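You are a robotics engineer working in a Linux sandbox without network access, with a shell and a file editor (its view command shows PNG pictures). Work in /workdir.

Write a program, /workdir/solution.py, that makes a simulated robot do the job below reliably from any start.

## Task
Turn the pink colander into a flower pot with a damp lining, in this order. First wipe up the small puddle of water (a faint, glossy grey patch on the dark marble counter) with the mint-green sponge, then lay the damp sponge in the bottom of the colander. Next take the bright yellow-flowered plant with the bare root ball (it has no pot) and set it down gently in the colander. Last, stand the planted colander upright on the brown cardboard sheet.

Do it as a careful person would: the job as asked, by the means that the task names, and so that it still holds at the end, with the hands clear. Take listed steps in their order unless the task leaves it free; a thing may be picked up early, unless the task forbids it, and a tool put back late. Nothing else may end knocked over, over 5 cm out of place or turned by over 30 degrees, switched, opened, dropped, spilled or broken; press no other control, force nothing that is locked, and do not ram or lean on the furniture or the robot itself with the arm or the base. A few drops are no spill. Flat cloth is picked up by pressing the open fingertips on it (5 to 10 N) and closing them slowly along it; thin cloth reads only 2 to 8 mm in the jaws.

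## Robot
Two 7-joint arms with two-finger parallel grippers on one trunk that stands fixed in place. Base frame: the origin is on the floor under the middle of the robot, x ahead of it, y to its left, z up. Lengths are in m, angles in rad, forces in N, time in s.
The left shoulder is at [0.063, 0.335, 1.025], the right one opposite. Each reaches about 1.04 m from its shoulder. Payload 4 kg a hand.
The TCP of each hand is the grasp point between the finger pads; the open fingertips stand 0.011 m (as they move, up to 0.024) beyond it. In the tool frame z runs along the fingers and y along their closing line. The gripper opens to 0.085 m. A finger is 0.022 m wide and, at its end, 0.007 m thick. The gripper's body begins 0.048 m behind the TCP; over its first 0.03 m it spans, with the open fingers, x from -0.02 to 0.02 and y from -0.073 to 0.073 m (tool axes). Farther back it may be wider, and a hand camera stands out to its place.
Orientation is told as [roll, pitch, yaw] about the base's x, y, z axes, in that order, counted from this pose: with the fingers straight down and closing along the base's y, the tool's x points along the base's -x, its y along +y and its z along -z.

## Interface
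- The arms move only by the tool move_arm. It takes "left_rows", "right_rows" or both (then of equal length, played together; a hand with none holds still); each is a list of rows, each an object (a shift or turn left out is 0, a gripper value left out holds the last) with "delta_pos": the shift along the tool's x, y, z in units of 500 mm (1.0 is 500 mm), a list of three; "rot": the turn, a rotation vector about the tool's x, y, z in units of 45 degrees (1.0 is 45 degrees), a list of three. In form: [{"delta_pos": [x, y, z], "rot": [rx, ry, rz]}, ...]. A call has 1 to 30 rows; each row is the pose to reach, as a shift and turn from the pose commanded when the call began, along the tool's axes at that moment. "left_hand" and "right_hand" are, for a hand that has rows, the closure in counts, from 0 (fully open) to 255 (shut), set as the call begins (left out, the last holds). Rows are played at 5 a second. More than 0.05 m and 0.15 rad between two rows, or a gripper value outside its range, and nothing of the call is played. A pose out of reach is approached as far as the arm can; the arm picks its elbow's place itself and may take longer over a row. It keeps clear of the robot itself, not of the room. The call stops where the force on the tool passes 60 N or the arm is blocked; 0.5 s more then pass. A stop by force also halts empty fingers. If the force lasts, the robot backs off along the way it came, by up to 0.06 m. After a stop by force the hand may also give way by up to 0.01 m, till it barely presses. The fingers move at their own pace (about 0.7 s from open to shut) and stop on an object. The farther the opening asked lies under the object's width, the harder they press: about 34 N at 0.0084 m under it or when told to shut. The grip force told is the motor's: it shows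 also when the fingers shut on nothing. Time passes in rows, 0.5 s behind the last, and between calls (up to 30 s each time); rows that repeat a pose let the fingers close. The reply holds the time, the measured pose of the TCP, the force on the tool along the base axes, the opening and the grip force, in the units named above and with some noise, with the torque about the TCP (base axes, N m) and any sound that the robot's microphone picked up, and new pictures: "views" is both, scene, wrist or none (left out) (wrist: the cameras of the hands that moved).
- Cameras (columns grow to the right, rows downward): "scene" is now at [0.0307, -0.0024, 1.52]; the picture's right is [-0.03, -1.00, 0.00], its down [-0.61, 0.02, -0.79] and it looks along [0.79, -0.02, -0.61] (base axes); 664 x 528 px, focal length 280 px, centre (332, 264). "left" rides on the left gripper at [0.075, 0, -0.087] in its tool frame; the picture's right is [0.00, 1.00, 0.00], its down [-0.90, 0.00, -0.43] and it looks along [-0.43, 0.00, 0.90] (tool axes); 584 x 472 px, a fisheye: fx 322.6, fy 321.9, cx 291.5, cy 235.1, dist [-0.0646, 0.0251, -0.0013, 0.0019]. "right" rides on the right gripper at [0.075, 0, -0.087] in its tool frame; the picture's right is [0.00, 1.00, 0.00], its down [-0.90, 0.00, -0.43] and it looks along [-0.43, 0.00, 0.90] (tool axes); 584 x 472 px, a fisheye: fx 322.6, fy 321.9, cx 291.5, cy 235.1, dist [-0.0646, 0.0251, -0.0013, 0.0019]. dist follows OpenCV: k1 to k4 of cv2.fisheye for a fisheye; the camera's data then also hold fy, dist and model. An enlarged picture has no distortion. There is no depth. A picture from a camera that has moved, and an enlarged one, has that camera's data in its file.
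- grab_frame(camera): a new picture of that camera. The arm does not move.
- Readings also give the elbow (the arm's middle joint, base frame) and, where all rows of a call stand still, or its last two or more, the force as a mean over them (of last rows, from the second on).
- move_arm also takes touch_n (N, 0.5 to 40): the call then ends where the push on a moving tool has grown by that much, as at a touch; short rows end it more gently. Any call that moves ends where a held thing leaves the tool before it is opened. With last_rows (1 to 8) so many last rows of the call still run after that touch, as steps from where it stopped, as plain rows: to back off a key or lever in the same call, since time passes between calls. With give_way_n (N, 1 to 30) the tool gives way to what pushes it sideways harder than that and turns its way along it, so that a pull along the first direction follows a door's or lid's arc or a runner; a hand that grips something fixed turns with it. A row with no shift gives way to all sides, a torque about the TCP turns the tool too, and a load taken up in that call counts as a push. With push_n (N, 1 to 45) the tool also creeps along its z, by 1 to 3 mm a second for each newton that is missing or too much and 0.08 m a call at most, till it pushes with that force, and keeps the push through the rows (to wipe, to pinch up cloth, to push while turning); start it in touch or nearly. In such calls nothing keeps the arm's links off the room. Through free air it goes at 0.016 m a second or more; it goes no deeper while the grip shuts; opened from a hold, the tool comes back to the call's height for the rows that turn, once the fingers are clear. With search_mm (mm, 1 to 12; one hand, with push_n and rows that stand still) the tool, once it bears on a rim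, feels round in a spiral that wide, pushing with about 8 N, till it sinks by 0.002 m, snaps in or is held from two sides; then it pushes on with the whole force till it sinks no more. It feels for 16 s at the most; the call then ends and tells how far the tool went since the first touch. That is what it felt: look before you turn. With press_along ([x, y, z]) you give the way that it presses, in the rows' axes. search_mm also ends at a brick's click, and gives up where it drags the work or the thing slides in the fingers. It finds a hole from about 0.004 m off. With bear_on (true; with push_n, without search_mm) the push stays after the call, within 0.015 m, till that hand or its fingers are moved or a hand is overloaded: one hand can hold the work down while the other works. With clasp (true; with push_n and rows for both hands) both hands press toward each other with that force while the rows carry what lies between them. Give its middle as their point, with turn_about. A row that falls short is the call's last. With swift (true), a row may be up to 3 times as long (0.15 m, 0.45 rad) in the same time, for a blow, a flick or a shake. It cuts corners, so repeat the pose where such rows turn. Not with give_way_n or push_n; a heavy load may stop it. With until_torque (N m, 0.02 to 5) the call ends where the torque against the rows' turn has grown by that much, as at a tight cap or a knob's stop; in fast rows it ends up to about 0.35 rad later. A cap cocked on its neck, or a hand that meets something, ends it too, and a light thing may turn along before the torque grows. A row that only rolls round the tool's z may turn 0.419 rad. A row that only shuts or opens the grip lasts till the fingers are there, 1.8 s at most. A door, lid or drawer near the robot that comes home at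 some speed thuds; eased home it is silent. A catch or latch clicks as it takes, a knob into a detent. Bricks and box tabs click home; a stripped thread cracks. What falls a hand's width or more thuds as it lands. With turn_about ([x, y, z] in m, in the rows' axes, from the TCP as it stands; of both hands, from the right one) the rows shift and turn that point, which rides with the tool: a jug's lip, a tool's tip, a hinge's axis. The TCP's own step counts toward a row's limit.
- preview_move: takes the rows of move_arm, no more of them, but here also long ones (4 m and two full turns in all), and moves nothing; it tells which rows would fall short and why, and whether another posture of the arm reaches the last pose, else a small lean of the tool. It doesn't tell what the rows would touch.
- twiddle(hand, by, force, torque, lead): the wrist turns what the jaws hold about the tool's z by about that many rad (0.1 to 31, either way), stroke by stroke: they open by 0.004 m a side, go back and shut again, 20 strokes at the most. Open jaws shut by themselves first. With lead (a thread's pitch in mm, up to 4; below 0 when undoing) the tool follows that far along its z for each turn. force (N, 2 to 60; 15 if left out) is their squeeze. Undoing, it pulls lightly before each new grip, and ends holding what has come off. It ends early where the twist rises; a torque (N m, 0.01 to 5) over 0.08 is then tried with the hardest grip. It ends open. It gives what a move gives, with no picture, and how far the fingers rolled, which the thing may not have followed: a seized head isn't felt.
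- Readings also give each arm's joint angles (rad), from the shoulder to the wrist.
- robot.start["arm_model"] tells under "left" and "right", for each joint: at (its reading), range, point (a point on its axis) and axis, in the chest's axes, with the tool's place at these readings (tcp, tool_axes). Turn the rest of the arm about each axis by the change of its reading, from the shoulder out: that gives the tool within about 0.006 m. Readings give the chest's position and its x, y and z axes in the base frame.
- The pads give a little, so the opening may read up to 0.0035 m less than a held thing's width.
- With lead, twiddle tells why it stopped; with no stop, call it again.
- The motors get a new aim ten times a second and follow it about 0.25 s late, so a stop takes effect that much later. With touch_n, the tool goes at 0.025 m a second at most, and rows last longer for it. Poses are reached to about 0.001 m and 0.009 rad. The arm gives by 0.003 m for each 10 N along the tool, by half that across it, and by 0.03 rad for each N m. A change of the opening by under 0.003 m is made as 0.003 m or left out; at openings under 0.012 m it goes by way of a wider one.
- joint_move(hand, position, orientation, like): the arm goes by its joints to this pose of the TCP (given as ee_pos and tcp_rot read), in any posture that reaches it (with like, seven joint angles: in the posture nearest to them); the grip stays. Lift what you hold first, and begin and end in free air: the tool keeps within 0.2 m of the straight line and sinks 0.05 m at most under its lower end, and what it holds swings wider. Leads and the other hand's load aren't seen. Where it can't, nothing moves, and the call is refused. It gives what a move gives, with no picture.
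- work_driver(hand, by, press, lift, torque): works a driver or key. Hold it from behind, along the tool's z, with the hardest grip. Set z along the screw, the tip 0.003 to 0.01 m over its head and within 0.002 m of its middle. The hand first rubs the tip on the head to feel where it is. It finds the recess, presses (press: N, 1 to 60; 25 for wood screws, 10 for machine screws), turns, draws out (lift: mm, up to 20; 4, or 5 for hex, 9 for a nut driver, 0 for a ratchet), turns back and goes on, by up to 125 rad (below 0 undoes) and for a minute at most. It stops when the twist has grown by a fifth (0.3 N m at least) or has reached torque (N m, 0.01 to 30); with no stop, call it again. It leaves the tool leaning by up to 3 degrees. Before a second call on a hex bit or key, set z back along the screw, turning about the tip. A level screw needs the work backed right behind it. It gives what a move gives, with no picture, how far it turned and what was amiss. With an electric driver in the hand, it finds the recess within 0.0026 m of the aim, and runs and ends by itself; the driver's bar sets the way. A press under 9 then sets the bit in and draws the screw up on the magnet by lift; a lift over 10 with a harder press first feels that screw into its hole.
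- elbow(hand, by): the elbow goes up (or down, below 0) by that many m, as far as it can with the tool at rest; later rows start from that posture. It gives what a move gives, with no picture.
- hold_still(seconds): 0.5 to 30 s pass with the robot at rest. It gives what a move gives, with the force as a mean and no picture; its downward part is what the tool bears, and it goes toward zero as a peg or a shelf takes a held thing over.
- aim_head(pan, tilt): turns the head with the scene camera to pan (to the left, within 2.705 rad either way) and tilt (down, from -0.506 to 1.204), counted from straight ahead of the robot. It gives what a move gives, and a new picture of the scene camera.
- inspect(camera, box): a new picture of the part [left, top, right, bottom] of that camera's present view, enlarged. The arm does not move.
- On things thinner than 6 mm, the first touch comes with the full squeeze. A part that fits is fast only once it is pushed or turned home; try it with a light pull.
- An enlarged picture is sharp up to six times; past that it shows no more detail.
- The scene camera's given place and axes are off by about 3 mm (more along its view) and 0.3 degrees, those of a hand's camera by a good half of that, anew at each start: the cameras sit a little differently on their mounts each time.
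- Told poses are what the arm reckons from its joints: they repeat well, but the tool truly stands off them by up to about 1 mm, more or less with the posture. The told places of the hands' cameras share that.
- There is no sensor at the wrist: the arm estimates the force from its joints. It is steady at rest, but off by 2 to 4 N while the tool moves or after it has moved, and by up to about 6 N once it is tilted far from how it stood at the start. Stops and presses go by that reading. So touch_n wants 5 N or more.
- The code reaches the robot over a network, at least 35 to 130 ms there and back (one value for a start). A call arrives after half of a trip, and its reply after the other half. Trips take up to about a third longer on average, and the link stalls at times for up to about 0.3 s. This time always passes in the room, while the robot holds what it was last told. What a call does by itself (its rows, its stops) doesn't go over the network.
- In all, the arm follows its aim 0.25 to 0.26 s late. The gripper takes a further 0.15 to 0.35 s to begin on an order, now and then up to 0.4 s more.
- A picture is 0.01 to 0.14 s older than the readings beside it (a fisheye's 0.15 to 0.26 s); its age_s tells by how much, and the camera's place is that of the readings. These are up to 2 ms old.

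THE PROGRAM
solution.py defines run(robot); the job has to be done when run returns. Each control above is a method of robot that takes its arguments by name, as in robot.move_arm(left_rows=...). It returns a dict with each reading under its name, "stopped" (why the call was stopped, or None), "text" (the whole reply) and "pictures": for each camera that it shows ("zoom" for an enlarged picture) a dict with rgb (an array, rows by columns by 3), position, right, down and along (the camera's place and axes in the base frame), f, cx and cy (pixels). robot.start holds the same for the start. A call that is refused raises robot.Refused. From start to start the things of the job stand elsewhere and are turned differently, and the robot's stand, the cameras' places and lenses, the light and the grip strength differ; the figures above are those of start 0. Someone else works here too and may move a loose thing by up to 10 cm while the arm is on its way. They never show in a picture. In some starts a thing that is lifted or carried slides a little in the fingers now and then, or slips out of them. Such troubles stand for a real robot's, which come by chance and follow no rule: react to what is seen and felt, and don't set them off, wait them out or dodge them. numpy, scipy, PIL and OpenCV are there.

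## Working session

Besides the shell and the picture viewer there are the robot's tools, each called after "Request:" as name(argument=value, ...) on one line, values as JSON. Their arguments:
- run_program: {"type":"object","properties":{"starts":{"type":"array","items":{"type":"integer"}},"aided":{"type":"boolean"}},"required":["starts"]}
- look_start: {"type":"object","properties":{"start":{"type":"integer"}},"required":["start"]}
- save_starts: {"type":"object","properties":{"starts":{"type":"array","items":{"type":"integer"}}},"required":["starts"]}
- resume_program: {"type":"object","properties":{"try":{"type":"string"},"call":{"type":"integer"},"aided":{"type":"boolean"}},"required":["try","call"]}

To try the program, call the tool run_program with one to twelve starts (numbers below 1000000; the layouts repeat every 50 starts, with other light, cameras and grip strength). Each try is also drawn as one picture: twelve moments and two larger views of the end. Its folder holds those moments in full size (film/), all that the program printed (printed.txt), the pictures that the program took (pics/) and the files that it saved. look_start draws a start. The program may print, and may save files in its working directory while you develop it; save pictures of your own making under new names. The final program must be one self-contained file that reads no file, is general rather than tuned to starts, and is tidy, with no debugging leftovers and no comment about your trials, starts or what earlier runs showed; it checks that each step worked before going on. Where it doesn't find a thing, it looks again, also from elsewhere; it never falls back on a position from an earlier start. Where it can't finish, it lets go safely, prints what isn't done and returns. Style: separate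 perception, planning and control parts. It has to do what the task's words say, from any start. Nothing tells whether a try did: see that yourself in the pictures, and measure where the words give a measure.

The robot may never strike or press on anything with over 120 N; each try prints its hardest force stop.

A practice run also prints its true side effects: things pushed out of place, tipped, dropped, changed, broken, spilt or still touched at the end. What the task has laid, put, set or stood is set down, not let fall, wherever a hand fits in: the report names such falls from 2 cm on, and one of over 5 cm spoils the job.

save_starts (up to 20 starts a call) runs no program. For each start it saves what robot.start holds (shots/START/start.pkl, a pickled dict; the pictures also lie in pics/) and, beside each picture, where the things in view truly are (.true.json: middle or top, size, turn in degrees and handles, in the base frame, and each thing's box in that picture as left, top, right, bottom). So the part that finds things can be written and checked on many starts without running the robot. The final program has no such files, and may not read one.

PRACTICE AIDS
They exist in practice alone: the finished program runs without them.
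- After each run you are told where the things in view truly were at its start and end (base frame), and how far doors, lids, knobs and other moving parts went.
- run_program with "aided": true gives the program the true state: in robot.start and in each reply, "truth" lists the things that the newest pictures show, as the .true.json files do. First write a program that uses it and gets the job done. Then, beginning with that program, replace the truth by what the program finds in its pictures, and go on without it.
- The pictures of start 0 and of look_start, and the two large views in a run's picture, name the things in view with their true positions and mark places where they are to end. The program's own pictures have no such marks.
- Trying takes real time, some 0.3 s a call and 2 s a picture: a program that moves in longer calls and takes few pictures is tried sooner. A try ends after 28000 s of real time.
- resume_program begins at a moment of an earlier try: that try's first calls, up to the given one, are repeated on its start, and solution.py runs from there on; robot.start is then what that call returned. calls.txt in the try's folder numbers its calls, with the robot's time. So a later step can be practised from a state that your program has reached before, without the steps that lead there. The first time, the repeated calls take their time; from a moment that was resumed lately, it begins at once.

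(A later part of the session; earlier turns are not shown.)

Request:
run_program(starts=[0,1,2,4,5,6], aided=true)

```text
start 0: the program ran to its end; ended at 1066 s after 486 calls; force stops 0; side effects: kalanchoe yellow is still touched; picture: runs/044_start0/film.png
truly, at the start (base frame, m): mint sponge middle [0.55, -0.42, 0.922]; colander middle [0.539, -0.148, 0.976], turned -82.0 degrees; yellow kalanchoe middle [0.723, 0.355, 1.023], turned -126.0 degrees; spray card top [0.908, 0.007, 0.913], turned 177.0 degrees
truly, at the end (base frame, m): mint sponge middle [0.539, -0.147, 0.963]; colander middle [0.539, -0.148, 0.976], turned -82.0 degrees; yellow kalanchoe middle [0.225, -0.741, 1.295], turned 144.0 degrees; spray card top [0.908, 0.007, 0.913], turned 177.0 degrees; rain boot middle [0.28, -1.0, 1.096], turned -70.0 degrees; lid middle [0.51, -0.85, 1.087], turned 90.0 degrees; spray paint can middle [0.51, -0.85, 0.998], turned 90.0 degrees; cream kalanchoe middle [0.551, 0.648, 1.032], turned 90.0 degrees
truly, parts that move: plant mister trigger turns from 0 (shut) to 20 (open) degrees: -0 at the start, -0 to -0 on the way, -0 at the end
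DROP b [0.567, -0.109, 1.241] t5. at 72 pot
the plant was not found. at 123 locate_plant.search.inspect_plant
the plant was not found. at 169 locate_plant.search.inspect_plant
Not done: set the plant in the colander; stand the colander on the cardboard.
steps wipe line pot
END min[0.539, -0.147, 0.963] tNone col[0.539, -0.148, 0.976] t0 yel[0.225, -0.741, 1.295] t72

start 1: the program ran to its end; ended at 493 s after 269 calls; force stops 0; side effects: kalanchoe yellow was dropped, not set down; picture: runs/044_start1/film.png
truly, at the start (base frame, m): mint sponge middle [0.55, -0.37, 0.922]; colander middle [0.555, -0.087, 0.976], turned -172.0 degrees; yellow kalanchoe middle [0.505, 0.403, 1.023], turned -51.0 degrees; spray card top [0.921, 0.084, 0.913], turned -86.0 degrees
truly, at the end (base frame, m): mint sponge middle [0.555, -0.085, 0.963]; colander middle [0.555, -0.087, 0.976], turned -172.0 degrees; yellow kalanchoe middle [0.404, -0.688, 0.955], turned -20.0 degrees; spray card top [0.921, 0.084, 0.913], turned -86.0 degrees; rain boot middle [0.28, -0.95, 1.096], turned -70.0 degrees; lid middle [0.512, -0.802, 1.087], turned 88.0 degrees; spray paint can middle [0.512, -0.802, 0.998], turned 88.0 degrees; cream kalanchoe middle [0.551, 0.698, 1.032], turned 90.0 degrees
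truly, parts that move: top sink unit drawer slides from 0 (shut) to 487 (open) mm: 0 at the start, 0 to 0 on the way, 0 at the end; second sink unit drawer slides from 0 (shut) to 487 (open) mm: 0 at the start, 0 to 0 on the way, 0 at the end
DROP b [0.555, -0.111, 1.227] t3. at 76 pot
the jaws missed the root ball. at 98 raise_plant.take_plant
the jaws missed the root ball. at 121 raise_plant.take_plant
no hand can get at the fallen plant. at 181 locate_plant.search.inspect_plant
Not done: set the plant in the colander; stand the colander on the cardboard.
steps wipe line pot raise_plant retreat raise_plant retreat raise_plant retreat raise_plant retreat raise_plant retreat raise_plant retreat raise_plant retreat
END min[0.555, -0.085, 0.963] tNone col[0.555, -0.087, 0.976] t0 yel[0.404, -0.688, 0.955] t81

start 2: the program ran to its end; ended at 518 s after 271 calls; force stops 0; side effects: kalanchoe yellow was dropped, not set down; picture: runs/044_start2/film.png
truly, at the start (base frame, m): mint sponge middle [0.5, -0.37, 0.922]; colander middle [0.442, -0.058, 0.976], turned -89.0 degrees; yellow kalanchoe middle [0.506, 0.363, 1.023], turned 27.0 degrees; spray card top [0.848, 0.17, 0.913], turned 84.0 degrees
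truly, at the end (base frame, m): mint sponge middle [0.439, -0.046, 0.963]; colander middle [0.441, -0.048, 0.976], turned -88.0 degrees; yellow kalanchoe middle [0.252, -0.661, 0.957], turned -31.0 degrees; spray card top [0.848, 0.17, 0.913], turned 84.0 degrees; lid middle [0.46, -0.8, 1.087], turned 90.0 degrees; rain boot middle [0.23, -0.95, 1.096], turned -70.0 degrees; spray paint can middle [0.46, -0.8, 0.998], turned 90.0 degrees; cream kalanchoe middle [0.501, 0.698, 1.032], turned 90.0 degrees; orange mini rose middle [0.503, 0.818, 1.043], turned 90.0 degrees; nursery pot middle [0.514, 0.696, 0.958], turned 90.0 degrees
truly, parts that move: top sink unit drawer slides from 0 (shut) to 487 (open) mm: 0 at the start, 0 to 0 on the way, 0 at the end; second sink unit drawer slides from 0 (shut) to 487 (open) mm: 0 at the start, 0 to 0 on the way, 0 at the end
DROP b [0.379, -0.024, 1.237] t26. at 75 pot
the jaws missed the root ball. at 98 raise_plant.take_plant
no hand can get at the fallen plant. at 124 locate_plant.search.inspect_plant
no hand can get at the fallen plant. at 145 locate_plant.search.inspect_plant
Not done: set the plant in the colander; stand the colander on the cardboard.
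steps wipe line pot raise_plant retreat
END min[0.439, -0.046, 0.963] tNone col[0.441, -0.048, 0.976] t0 yel[0.252, -0.661, 0.957] t81

start 4: the program ran to its end; ended at 585 s after 278 calls; force stops 0; side effects: kalanchoe yellow on the floor; kalanchoe yellow was dropped, not set down; picture: runs/044_start4/film.png
truly, at the start (base frame, m): mint sponge middle [0.55, -0.37, 0.922]; colander middle [0.507, 0.029, 0.976], turned -81.0 degrees; yellow kalanchoe middle [0.482, 0.351, 1.023], turned -26.0 degrees; spray card top [0.89, 0.2, 0.913], turned 173.0 degrees
truly, at the end (base frame, m): mint sponge middle [0.507, 0.029, 0.963]; colander middle [0.507, 0.029, 0.976], turned -81.0 degrees; yellow kalanchoe middle [0.328, 1.13, 0.045], turned 84.0 degrees; spray card top [0.89, 0.2, 0.913], turned 173.0 degrees; rain boot middle [0.28, -0.95, 1.096], turned -70.0 degrees; lid middle [0.51, -0.8, 1.087], turned 90.0 degrees; spray paint can middle [0.51, -0.8, 0.998], turned 90.0 degrees; cream kalanchoe middle [0.551, 0.698, 1.032], turned 90.0 degrees
DROP b [0.484, 0.013, 1.246] t2. at 77 pot
the plant was not found. at 102 locate_plant.search.views
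the plant was not found. at 124 locate_plant.search.views
Not done: set the plant in the colander; stand the colander on the cardboard.
steps wipe line pot
END min[0.507, 0.029, 0.963] tNone col[0.507, 0.029, 0.976] t0 yel[0.328, 1.13, 0.045] t81

start 5: the program ran to its end; ended at 874 s after 411 calls; force stops 0; side effects: kalanchoe yellow is still touched; picture: runs/044_start5/film.png
truly, at the start (base frame, m): mint sponge middle [0.55, -0.42, 0.922]; colander middle [0.557, -0.184, 0.976], turned -3.0 degrees; yellow kalanchoe middle [0.595, 0.334, 1.023], turned 147.0 degrees; spray card top [0.87, -0.038, 0.913], turned 90.0 degrees
truly, at the end (base frame, m): mint sponge middle [0.557, -0.184, 0.963]; colander middle [0.557, -0.184, 0.976], turned -3.0 degrees; yellow kalanchoe middle [0.237, -0.734, 1.305], turned 26.0 degrees; spray card top [0.87, -0.038, 0.913], turned 90.0 degrees; rain boot middle [0.28, -1.0, 1.096], turned -70.0 degrees; lid middle [0.51, -0.85, 1.087], turned 90.0 degrees; spray paint can middle [0.51, -0.85, 0.998], turned 90.0 degrees; cream kalanchoe middle [0.551, 0.648, 1.032], turned 90.0 degrees
truly, parts that move: plant mister trigger turns from 0 (shut) to 20 (open) degrees: -0 at the start, -0 to -0 on the way, -0 at the end
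DROP b [0.531, -0.156, 1.225] t14. at 75 pot
the plant was not found. at 115 locate_plant.search.inspect_plant
the plant was not found. at 152 locate_plant.search.inspect_plant
Not done: set the plant in the colander; stand the colander on the cardboard.
steps wipe line pot
END min[0.557, -0.184, 0.963] tNone col[0.557, -0.184, 0.976] t0 yel[0.237, -0.734, 1.305] t77

start 6: the program ran to its end; ended at 807 s after 375 calls; force stops 0; side effects: kalanchoe yellow is still touched; picture: runs/044_start6/film.png
truly, at the start (base frame, m): mint sponge middle [0.55, -0.37, 0.922]; colander middle [0.534, -0.009, 0.976], turned 72.0 degrees; yellow kalanchoe middle [0.491, 0.309, 1.023], turned 142.0 degrees; spray card top [0.887, 0.015, 0.913], turned 94.0 degrees
truly, at the end (base frame, m): mint sponge middle [0.532, -0.008, 0.963]; colander middle [0.534, -0.009, 0.976], turned 72.0 degrees; yellow kalanchoe middle [0.235, -0.728, 1.314], turned 28.0 degrees; spray card top [0.887, 0.015, 0.913], turned 94.0 degrees; rain boot middle [0.28, -0.95, 1.096], turned -70.0 degrees; lid middle [0.51, -0.8, 1.087], turned 90.0 degrees; spray paint can middle [0.51, -0.8, 0.998], turned 90.0 degrees; cream kalanchoe middle [0.551, 0.698, 1.032], turned 90.0 degrees
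DROP b [0.476, 0.0, 1.274] t18. at 75 pot
the plant was not found. at 111 locate_plant.search.inspect_plant
the plant was not found. at 144 locate_plant.search.inspect_plant
Not done: set the plant in the colander; stand the colander on the cardboard.
steps wipe line pot
END min[0.532, -0.008, 0.963] tNone col[0.534, -0.009, 0.976] t0 yel[0.235, -0.728, 1.314] t64
```

```bash
cd /workdir/work; ls; cat build.sh; wc -l src/*.py dev.py; cat src/a_head.py
```

```text
a.png
a.py
aid.py
b.png
build.sh
data.py
dev.py
e1.py
e2.py
e3.py
e4.py
e5.py
ed.py
geo.py
kin.py
lib0.py
m.py
m0.png
m12.png
m18.png
m24.png
m6.png
mont.py
rel.sh
see.py
src
src_023
src_031
src_old
st.py
stf.py
t1.py
t2.py
t3.py
t4.py
t5.py
t6.py
t_plan.py
t_see.py
tr.py
x1.py
x2.py
x3.py
x4.py
x5.py
x6.py
x7.py
x8.py
#!/bin/sh
cd /workdir/work && cat src/a_head.py src/b_see.py src/c_plan.py src/d_ctl.py src/e_job.py "$@" > ../solution.py && python -c "import ast;ast.parse(open('../solution.py').read())" && wc -l ../solution.py
  125 src/a_head.py
  417 src/b_see.py
  326 src/c_plan.py
  128 src/d_ctl.py
  418 src/e_job.py
   55 dev.py
 1469 total
"""Wipe up the puddle, line the colander with the sponge, plant it and stand it on the cardboard."""
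from collections import Counter
from dataclasses import dataclass

import cv2
import numpy as np
from scipy.optimize import minimize
from scipy.spatial.transform import Rotation

# ------------------------------------------------------------------ the things and their measures

COUNTER = 0.91                  # height of the work top
WORK_AREA = (0.30, 1.06, -0.66, 0.62)   # x and y bounds of what the arms can work on

SPONGE_LENGTH, SPONGE_WIDTH, SPONGE_HEIGHT = 0.096, 0.064, 0.024
SHEET_LENGTH, SHEET_WIDTH, SHEET_HEIGHT = 0.36, 0.30, 0.003

RIM_RADIUS, RIM_HEIGHT = 0.1205, 0.130
HANDLE_REACH, HANDLE_HALF = 0.137, 0.030
FOOT_RADIUS = 0.072
LINING_HEIGHT = 0.041           # underside of the sponge in the colander, over the colander's foot
BED_HEIGHT = 0.059              # and its top, once the plant weighs on it

BALL_FOOT, BALL_TOP, BALL_HEIGHT = 0.033, 0.0425, 0.070     # radii and height of the root ball
LEAF_REACH, BLOOM_REACH = 0.10, 0.16        # from the ball's middle to the leaves and to the flowers
CROWN_RADIUS = 0.08
UPRIGHT = np.radians(13)        # a plant that leans less than this stands
LYING = np.radians(81)          # the lean of a plant that lies on the counter

UP = np.array([0.0, 0.0, 1.0])


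# ------------------------------------------------------------------ geometry

def level(angle):
    """The level unit vector (or vectors) with that bearing."""
    return np.stack([np.cos(angle), np.sin(angle), np.zeros_like(angle)], -1)


def bearing(vector):
    return float(np.arctan2(vector[1], vector[0]))


def wrap(angle, period=2 * np.pi):
    return (angle + period / 2) % period - period / 2


def at_height(point, z):
    return np.array([point[0], point[1], z], float)


def gap(a, b):
    """Level distance between two points."""
    return float(np.hypot(a[0] - b[0], a[1] - b[1]))


def unit(vector):
    return vector / max(np.linalg.norm(vector), 1e-9)


def best_of(options):
    """The option of least cost among pairs of cost and option, or None."""
    return min(options, key=lambda entry: entry[0])[1] if options else None


def turn(axis, angle):
    return Rotation.from_euler(axis, angle).as_matrix()


def angle_between(a, b):
    """Size of the turn between two orientations."""
    return float(Rotation.from_matrix(a.T @ b).magnitude())


def tilt_to(axis):
    """The shortest turn that takes the vertical to that axis."""
    return Rotation.from_rotvec(unit(np.cross(UP, axis)) * np.arccos(np.clip(axis[2], -1, 1))).as_matrix()


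FINGERS_DOWN = np.diag([1.0, -1.0, -1.0])       # hand camera ahead, jaws closing sideways


def hand_axes(heading, lean=0.0, roll=0.0):
    """Tool axes with the fingers swung from straight down toward the heading by lean."""
    return turn('z', heading) @ turn('y', -lean) @ FINGERS_DOWN @ turn('z', roll)


@dataclass
class Pose:
    """Place and axes of a tool."""
    point: np.ndarray
    axes: np.ndarray

    def shifted(self, shift):
        return Pose(self.point + shift, self.axes)

    def raised_to(self, z):
        return Pose(at_height(self.point, z), self.axes)

    def backed(self, distance):
        return self.shifted(-distance * self.axes[:, 2])

    def toward(self, other, share):
        whole = Rotation.from_matrix(self.axes.T @ other.axes).as_rotvec()
        return Pose(self.point + share * (other.point - self.point),
                    self.axes @ Rotation.from_rotvec(share * whole).as_matrix())


@dataclass
class Spot:
    """Where a thing stands: the middle of its underside, and the bearing of its long axis if known."""
    place: np.ndarray
    yaw: float = None


@dataclass
class Plant:
    """The middle of the root ball, and the direction from there to the flowers."""
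    ball: np.ndarray
    axis: np.ndarray

    @property
    def tilt(self):
        return float(np.arccos(np.clip(self.axis[2], -1, 1)))
```

```bash
cd /workdir/work; cat src/e_job.py
```

```text
# ------------------------------------------------------------------ the job

ATTEMPTS = 6
SPONGE_SQUEEZE, BALL_SQUEEZE = 0.052, 0.070     # openings asked of the jaws


@dataclass
class Load:
    """What a hand holds, and the hand's way from free air to where it can set that down again."""
    thing: str
    side: str
    way: list


class Job:
    """The steps of the job. Each looks before it acts, checks what it did, and raises Setback otherwise."""

    def __init__(self, robot):
        self.rig = Rig(robot)
        self.load = None
        self.puddle = self.colander = self.plant = self.sheet = None
        self.dry = self.lined = self.planted = False
        self.upset = False              # the last step was broken off
        self.lining_yaw = None          # of the sponge, as long as it is known to lie squarely in the colander
        self.bench = None               # where the colander was lined
        self.head_error = np.zeros(3)   # of the scene camera at the colander, as a hand's camera shows it

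    def next_step(self):
        """Look at the counter and tell which step is due; None once the job is done."""
        if self.upset:
            self.retreat()
            self.upset = False
        self.survey()
        if not self.dry:
            return self.wipe
        if not self.lined:
            return self.line
        self.sheet = self.search('cardboard sheet', find_sheet)
        self.locate_plant()
        self.planted = self.plant.tilt < UPRIGHT and gap(self.plant.ball, self.colander.place) < RIM_RADIUS
        if self.planted:
            return None if on_sheet(self.sheet, self.colander.place, FOOT_RADIUS + 0.015) else self.stand
        if self.colander.place[0] > self.bench[0] + 0.12:
            return self.fetch
        if self.plant.tilt > UPRIGHT:
            return self.raise_plant
        return self.line if self.lining_yaw is None else self.pot

    def left_to_do(self):
        steps = ['wipe up the puddle', 'lay the sponge in the colander', 'set the plant in the colander',
                 'stand the colander on the cardboard']
        return steps[self.dry + self.lined + self.planted:]

    # ---- letting go

    def put_down(self):
        """Set down what the hand holds, and leave it the way that the hand came."""
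        rig, side, way = self.rig, self.load.side, self.load.way
        if gap(rig.pose(side).point, way[-1].point) > 0.03:
            rig.move(side, rig.pose(side).raised_to(CARRY_HEIGHT), way[-1].raised_to(CARRY_HEIGHT), spin=0.05)
        if rig.pose(side).point[2] > way[-1].point[2] + 0.03:
            rig.move(side, way[-1].shifted(0.025 * UP), step=0.012)
        rig.feel(side, way[-1].shifted(-0.002 * UP), touch=12)
        rig.grip(side, JAW_SPAN)
        self.load = None
        rig.move(side, *way[-2::-1], step=0.008)

    def retreat(self):
        """After a setback: set down anything but the sponge, and draw the hands out of the work."""
        if self.load and self.load.thing == 'colander':
            self.set_colander_down()
        elif self.load and self.load.thing == 'plant' and self.holds_plant():
            self.put_down()
        else:
            for side in SHOULDER:
                pose = self.rig.pose(side)
                if pose.point[2] < CARRY_HEIGHT + 0.01:
                    self.rig.play(side, [pose.backed(0.1)], 0.012)

    def give_up(self):
        """Leave the hands empty and clear, as far as that can be done safely."""
        for act in (self.retreat, self.put_down, self.clear_hands):
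            try:
                if self.load or act != self.put_down:
                    act()
            except Setback as setback:
                print(setback)

    # ---- looking

    def posts(self):
        return (colander_posts(self.colander) if self.colander else []) + (plant_posts(self.plant) if self.plant else [])

    def free_hands(self):
        return [side for side in SHOULDER if self.load is None or side != self.load.side]

    def views(self):
        """Ever more views of the counter: from the head, then from the free hands."""
        for pan in (0.0, 0.45, -0.45):
            yield self.rig.look_round(pan)
        for side in self.free_hands():
            for direction in (0.0, -0.7 * OUTWARD[side]):
                self.rig.travel(side, outstretched(side, direction, 0.5, 1.27, 0.75), self.posts())
                view = self.rig.look(side)
                self.rig.park(side, self.posts())
                yield view

    def search(self, name, finder):
        for view in self.views():
            found = finder(view)
            if found is not None:
                return found
        raise Setback(f'the {name} was not found')

    def clear_hands(self):
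        for side in self.free_hands():
            self.rig.park(side, self.posts())
            self.rig.open(side)

    def survey(self):
        """Clear the view, and find the colander and the plant, which the arms have to go round."""
        self.clear_hands()
        floor = self.colander.place[2] if self.colander else COUNTER
        rough = self.search('colander', lambda view: find_rim(view, floor=floor))
        view = self.rig.zoom(rough + 0.1 * UP, 0.18)
        place = find_rim(view, rough, floor)
        place = rough if place is None else place
        self.colander = Spot(place - self.head_error, find_handles(view, place))
        bloom = find_bloom(self.rig.overview)
        self.plant = None if bloom is None else Plant(bloom - BLOOM_REACH * UP, UP)

    def locate_colander(self, side):
        """The colander's exact place, from a hand over it."""
        expected = self.colander.place
        place = find_rim(self.rig.look(side), expected, expected[2])
        if place is None or gap(place, expected) > 0.022:
            raise Setback('the colander has been moved')
        self.colander.place = place
        return place

    def watch_counter(self, side, point):
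        """Two views of a place on the counter, from the head and from that hand."""
        heading = bearing(point - SHOULDER[side]) - 0.35 * OUTWARD[side]
        lookout = Pose(point - 0.2 * level(heading) + 0.17 * UP, hand_axes(heading, np.radians(45)))
        self.rig.travel(side, lookout, self.posts())
        return [self.rig.zoom(point, 0.17), self.rig.look(side)]

    # ---- the sponge

    def locate_sponge(self, view, near=None):
        """The sponge on the counter or in the colander."""
        inside = find_sponge(view, self.colander.place, COUNTER + LINING_HEIGHT)
        if inside is not None and gap(inside.place, self.colander.place) < 0.07:
            return inside
        return find_sponge(view, near)

    def take_sponge(self):
        rig = self.rig
        sponge = self.search('sponge', self.locate_sponge)
        inside = sponge.place[2] > COUNTER
        plan = plan_sponge_grasp(sponge, [] if inside else self.posts())
        if plan is None:
            raise Setback('no hand can get at the sponge')
        side, grasp = plan
        rig.travel(side, grasp.backed(0.15), self.posts())
        for height in (0.06, 0.03):
            seen = self.locate_sponge(rig.look(side), sponge.place)
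            if seen is None or gap(seen.place, sponge.place) > 0.025:
                raise Setback('the sponge is no longer where it was seen')
            grasp = Pose(seen.place + SPONGE_GRIP * UP, turn('z', wrap(seen.yaw - sponge.yaw, np.pi)) @ grasp.axes)
            sponge = seen
            rig.move(side, grasp.backed(height), step=0.018)
        if rig.feel(side, grasp) and rig.pose(side).point[2] > grasp.point[2] + (0.025 if inside else 0.008):
            raise Setback('the fingers landed on the sponge')
        self.load = Load('sponge', side, [grasp.backed(0.14), grasp])
        rig.grip(side, SPONGE_SQUEEZE)
        rig.move(side, grasp.shifted((0.14 if inside else 0.04) * UP), step=0.014)
        self.check_sponge()

    def check_sponge(self):
        side = self.load.side
        if not sponge_in_jaws(self.rig.look(side), self.rig.pose(side)):
            self.load = None
            raise Setback('the sponge is not in the hand')

    def wipe(self):
        rig = self.rig
        if self.puddle is None:
            rough = self.search('puddle', lambda view: find_puddle([view]))
            side = min(SHOULDER, key=lambda arm: gap(SHOULDER[arm], rough))
            self.puddle = find_puddle(self.watch_counter(side, rough), rough)
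            if self.puddle is None:
                raise Setback('what looked like the puddle does not look wet from nearby')
            rig.park(side, self.posts())
        if self.load is None:
            self.take_sponge()
        side = self.load.side
        ends = plan_stroke(side, self.puddle, self.posts())
        if ends is None:
            raise Setback('there is no room to wipe')
        across = 0.012 * ends[0].axes[:, 0]
        corners = [ends[0].shifted(across), ends[1].shifted(across), ends[1].shifted(-across), ends[0].shifted(-across)]
        rig.travel(side, corners[0].shifted(0.06 * UP), self.posts())
        rig.move(side, corners[0].shifted(0.025 * UP))
        self.check_sponge()
        if not rig.feel(side, corners[0].shifted(-0.008 * UP), touch=5):
            raise Setback('the sponge did not meet the counter')
        z = rig.pose(side).point[2]
        stopped = rig.play(side, [corner.raised_to(z) for corner in corners[1:]], 0.012, push_n=5)
        if stopped:
            raise Setback(stopped)
        rig.move(side, rig.pose(side).shifted(0.06 * UP), step=0.015)
        self.check_sponge()
        self.puddle = find_puddle(self.watch_counter(side, self.puddle), self.puddle, size=0.014)
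        self.dry = self.puddle is None

    def line(self):
        rig = self.rig
        if self.load is None:
            self.take_sponge()
        side = self.load.side
        heading = plan_release_heading('right', self.colander)
        if heading is None:
            raise Setback('the colander is out of reach')
        above = min((Pose(self.colander.place + 0.2 * UP, hand_axes(heading + half)) for half in (0, np.pi)),
                    key=lambda pose: twist(side, pose))
        rig.travel(side, above, self.posts())
        self.check_sponge()
        expected = self.colander.place
        place = self.locate_colander(side)
        self.head_error = self.head_error + expected - place
        down = Pose(place + (LINING_HEIGHT + SPONGE_GRIP) * UP, above.axes)
        rig.move(side, down.shifted(0.09 * UP), down.shifted(0.02 * UP), step=0.015)
        rig.feel(side, down.shifted(-0.012 * UP), touch=5)
        rig.grip(side, SPONGE_WIDTH + 0.012)
        self.load = None
        rig.move(side, down.shifted(0.04 * UP), down.shifted(0.135 * UP), step=0.02)
        lining = find_sponge(rig.look(side), place, COUNTER + LINING_HEIGHT)
        if lining is None or gap(lining.place, place) > 0.01 or abs(wrap(lining.yaw - heading, np.pi)) > 0.3:
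            raise Setback('the sponge does not lie squarely in the bottom of the colander')
        self.lined, self.lining_yaw, self.bench = True, lining.yaw, place

    # ---- the plant

    def inspect_plant(self, view):
        """The plant that this view shows, from a closer look by the head and one by a hand; or None."""
        rig = self.rig
        near = find_crown(view)
        plan = None if near is None else plan_lookout(near, rig.overview.origin)
        if plan is None:
            return None
        side, lookout = plan
        from_head = rig.zoom(near, 0.32)
        rig.travel(side, lookout, self.posts())
        from_hand = rig.look(side)
        rig.park(side, self.posts())
        return find_plant([from_head, from_hand], near, self.colander.place)

    def locate_plant(self):
        plant = self.search('plant', self.inspect_plant)
        if plant.tilt < UPRIGHT and gap(plant.ball, self.colander.place) > RIM_RADIUS:
            floor = self.sheet.place[2] if on_sheet(self.sheet, plant.ball, 0.0) else COUNTER
            plant = Plant(at_height(plant.ball, floor + BALL_HEIGHT / 2), UP)
        self.plant = plant

    def take_plant(self, side, heading):
        """Lift the plant by its root ball; returns a check that it has not moved in the jaws since."""
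        rig = self.rig
        rig.travel(side, ball_way(self.plant, heading)[0], self.posts())
        for _ in range(2):
            plant, fit = fit_ball(rig.look(side), self.plant)
            if fit < (0.3 if plant.tilt > UPRIGHT else 0.4):
                raise Setback('the plant is no longer where it was seen')
            if plant.tilt > UPRIGHT:
                heading += bearing(plant.axis) - bearing(self.plant.axis)
            self.plant, way = plant, ball_way(plant, heading)
            rig.move(side, way[1])
        rig.move(side, *way[2:], step=0.007)
        self.load = Load('plant', side, way)
        rig.grip(side, BALL_SQUEEZE)
        first, grasp = rig.look(side), rig.pose(side)

        def check():
            if not self.holds_plant():
                raise Setback('the plant is not in the hand')
            if ball_slid(first, rig.look(side), plant, grasp):
                raise Setback('the plant has slid in the jaws')

        if not self.holds_plant():
            raise Setback('the jaws missed the root ball')
        rig.move(side, grasp.shifted(0.015 * UP), step=0.005)
        rig.move(side, grasp.raised_to(CARRY_HEIGHT), step=0.016)
        return check

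    def holds_plant(self):
        if self.rig.opening(self.load.side) < BALL_SQUEEZE + 0.003:
            self.load = None
        return self.load is not None

    def raise_plant(self):
        """Take up the fallen plant, and stand it on a bare place."""
        inside = gap(self.plant.ball, self.colander.place) < RIM_RADIUS
        for side, heading in plan_fallen_grasps(self.plant, (wall_posts if inside else colander_posts)(self.colander)):
            plan = plan_standing_place(side, bare_places(self.rig.overview), self.colander)
            if plan is not None:
                break
        else:
            raise Setback('no hand can get at the fallen plant')
        if inside:
            self.lining_yaw = None
        self.take_plant(side, heading)
        self.load.way = ball_way(*plan)
        self.rig.travel(side, self.load.way[-1].raised_to(CARRY_HEIGHT), colander_posts(self.colander), HAND_WITH_PLANT)
        if not self.holds_plant():
            raise Setback('the plant is not in the hand')
        self.plant = plan[0]
        self.put_down()

    def pot(self):
        rig, side = self.rig, 'right'
        approach = plan_standing_grasp(self.plant, colander_posts(self.colander))
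        if approach is None:
            raise Setback('the hand cannot get at the root ball')
        heading = plan_release_heading(side, self.colander, self.lining_yaw)
        if heading is None:
            raise Setback('the colander is out of reach')
        release = release_pose(self.colander, heading)
        check_hold = self.take_plant(side, approach)
        check_hold()
        rig.move(side, Pose(at_height(release.point, CARRY_HEIGHT), hand_axes(heading, PICK_LEAN)), step=0.022, spin=0.05)
        check_hold()
        seen = self.colander.place + self.head_error
        if colander_strays(rig.zoom(seen + 0.08 * UP, 0.27), seen):
            raise Setback('the colander has been moved')
        rig.move(side, release.shifted(0.06 * UP), release.shifted(0.016 * UP), step=0.01, spin=0.04)
        rig.feel(side, release)
        check_hold()
        rig.grip(side, JAW_SPAN)
        self.load, self.plant = None, resting_plant(self.colander.place, np.zeros(2), self.colander.place)
        clear = drawn_out(rig.pose(side))
        prop = clear.backed(0.032)
        rig.move(side, clear, prop, step=0.006, spin=0.03)
        rig.feel(side, prop.shifted(-0.02 * UP), step=0.002)      # a touch on the rim lets the plant settle against the hand
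        rig.call('hold_still', seconds=1.0)
        rig.move(side, prop, clear.backed(0.05), step=0.004)
        rig.move(side, clear.backed(0.13), step=0.012)
        rig.look(side) #DEV
        rig.move(side, clear.backed(0.13).shifted(0.1 * UP - 0.02 * level(heading)))

    # ---- the colander

    def carry_colander(self, goal):
        """Take the colander by its wall, carry it just clear of the counter, and set it down at the goal."""
        rig = self.rig
        if self.colander.yaw is None:
            self.colander.yaw = bearing(self.colander.place - rig.overview.origin)
        plan = plan_colander_grasp(self.colander, goal, [] if self.planted else plant_posts(self.plant))
        if plan is None:
            raise Setback("no hand can get at the colander's wall")
        side, heading, roll = plan
        grasp = wall_pose(self.colander.place, heading, roll)
        rig.grip(side, 0.045)
        rig.travel(side, grasp.backed(0.12), self.posts())
        grasp = wall_pose(self.locate_colander(side), heading, roll)
        rig.move(side, grasp.backed(0.06), step=0.015)
        if rig.feel(side, grasp):
            raise Setback("the fingers met the colander's rim")
        self.load = Load('colander', side, [])
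        rig.grip(side, 0.0)
        rig.move(side, grasp.shifted(0.018 * UP), step=0.004)
        if rig.opening(side) < 0.0015:
            raise Setback("the colander's wall is not in the jaws")
        down, _ = plan_set_down(side, goal, roll)
        rig.move(side, down.shifted(0.016 * UP), step=0.014, spin=0.04)
        rig.look(side) #DEV
        self.set_colander_down(goal[2])

    def set_colander_down(self, floor=COUNTER):
        rig, side = self.rig, self.load.side
        pose = rig.pose(side)
        rig.feel(side, pose.raised_to(floor + WALL_GRIP - 0.002), touch=9)
        rig.grip(side, 0.04)
        self.load, self.lining_yaw = None, None
        self.colander = Spot(at_height(pose.point + WALL_RADIUS * level(bearing(pose.axes[:, 2])), floor))
        self.plant = resting_plant(self.colander.place, np.zeros(2), self.colander.place)
        rig.move(side, rig.pose(side).backed(0.08), step=0.012)

    def stand(self):
        self.carry_colander(self.sheet.place)

    def fetch(self):
        """Bring the colander back to where the hands can work in it."""
        self.carry_colander(self.bench)


def run(robot):
    job = Job(robot)
    tries = Counter()
    while True:
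        step = job.next_step
        try:
            step = job.next_step()
            if step is None:
                print('The job is done.')
                return
            tries[step] += 1
            if tries[step] <= ATTEMPTS:
                step()
        except Setback as setback:
            print(f'Setback: {setback}.')
            job.upset = True
            print(f'   at {SPY.n} {SPY.tag}') #DEV
            tries[job.next_step] += step == job.next_step
        if max(tries.values()) > ATTEMPTS:
            job.give_up()
            print('Not done:', '; '.join(job.left_to_do()) + '.')
            return
```

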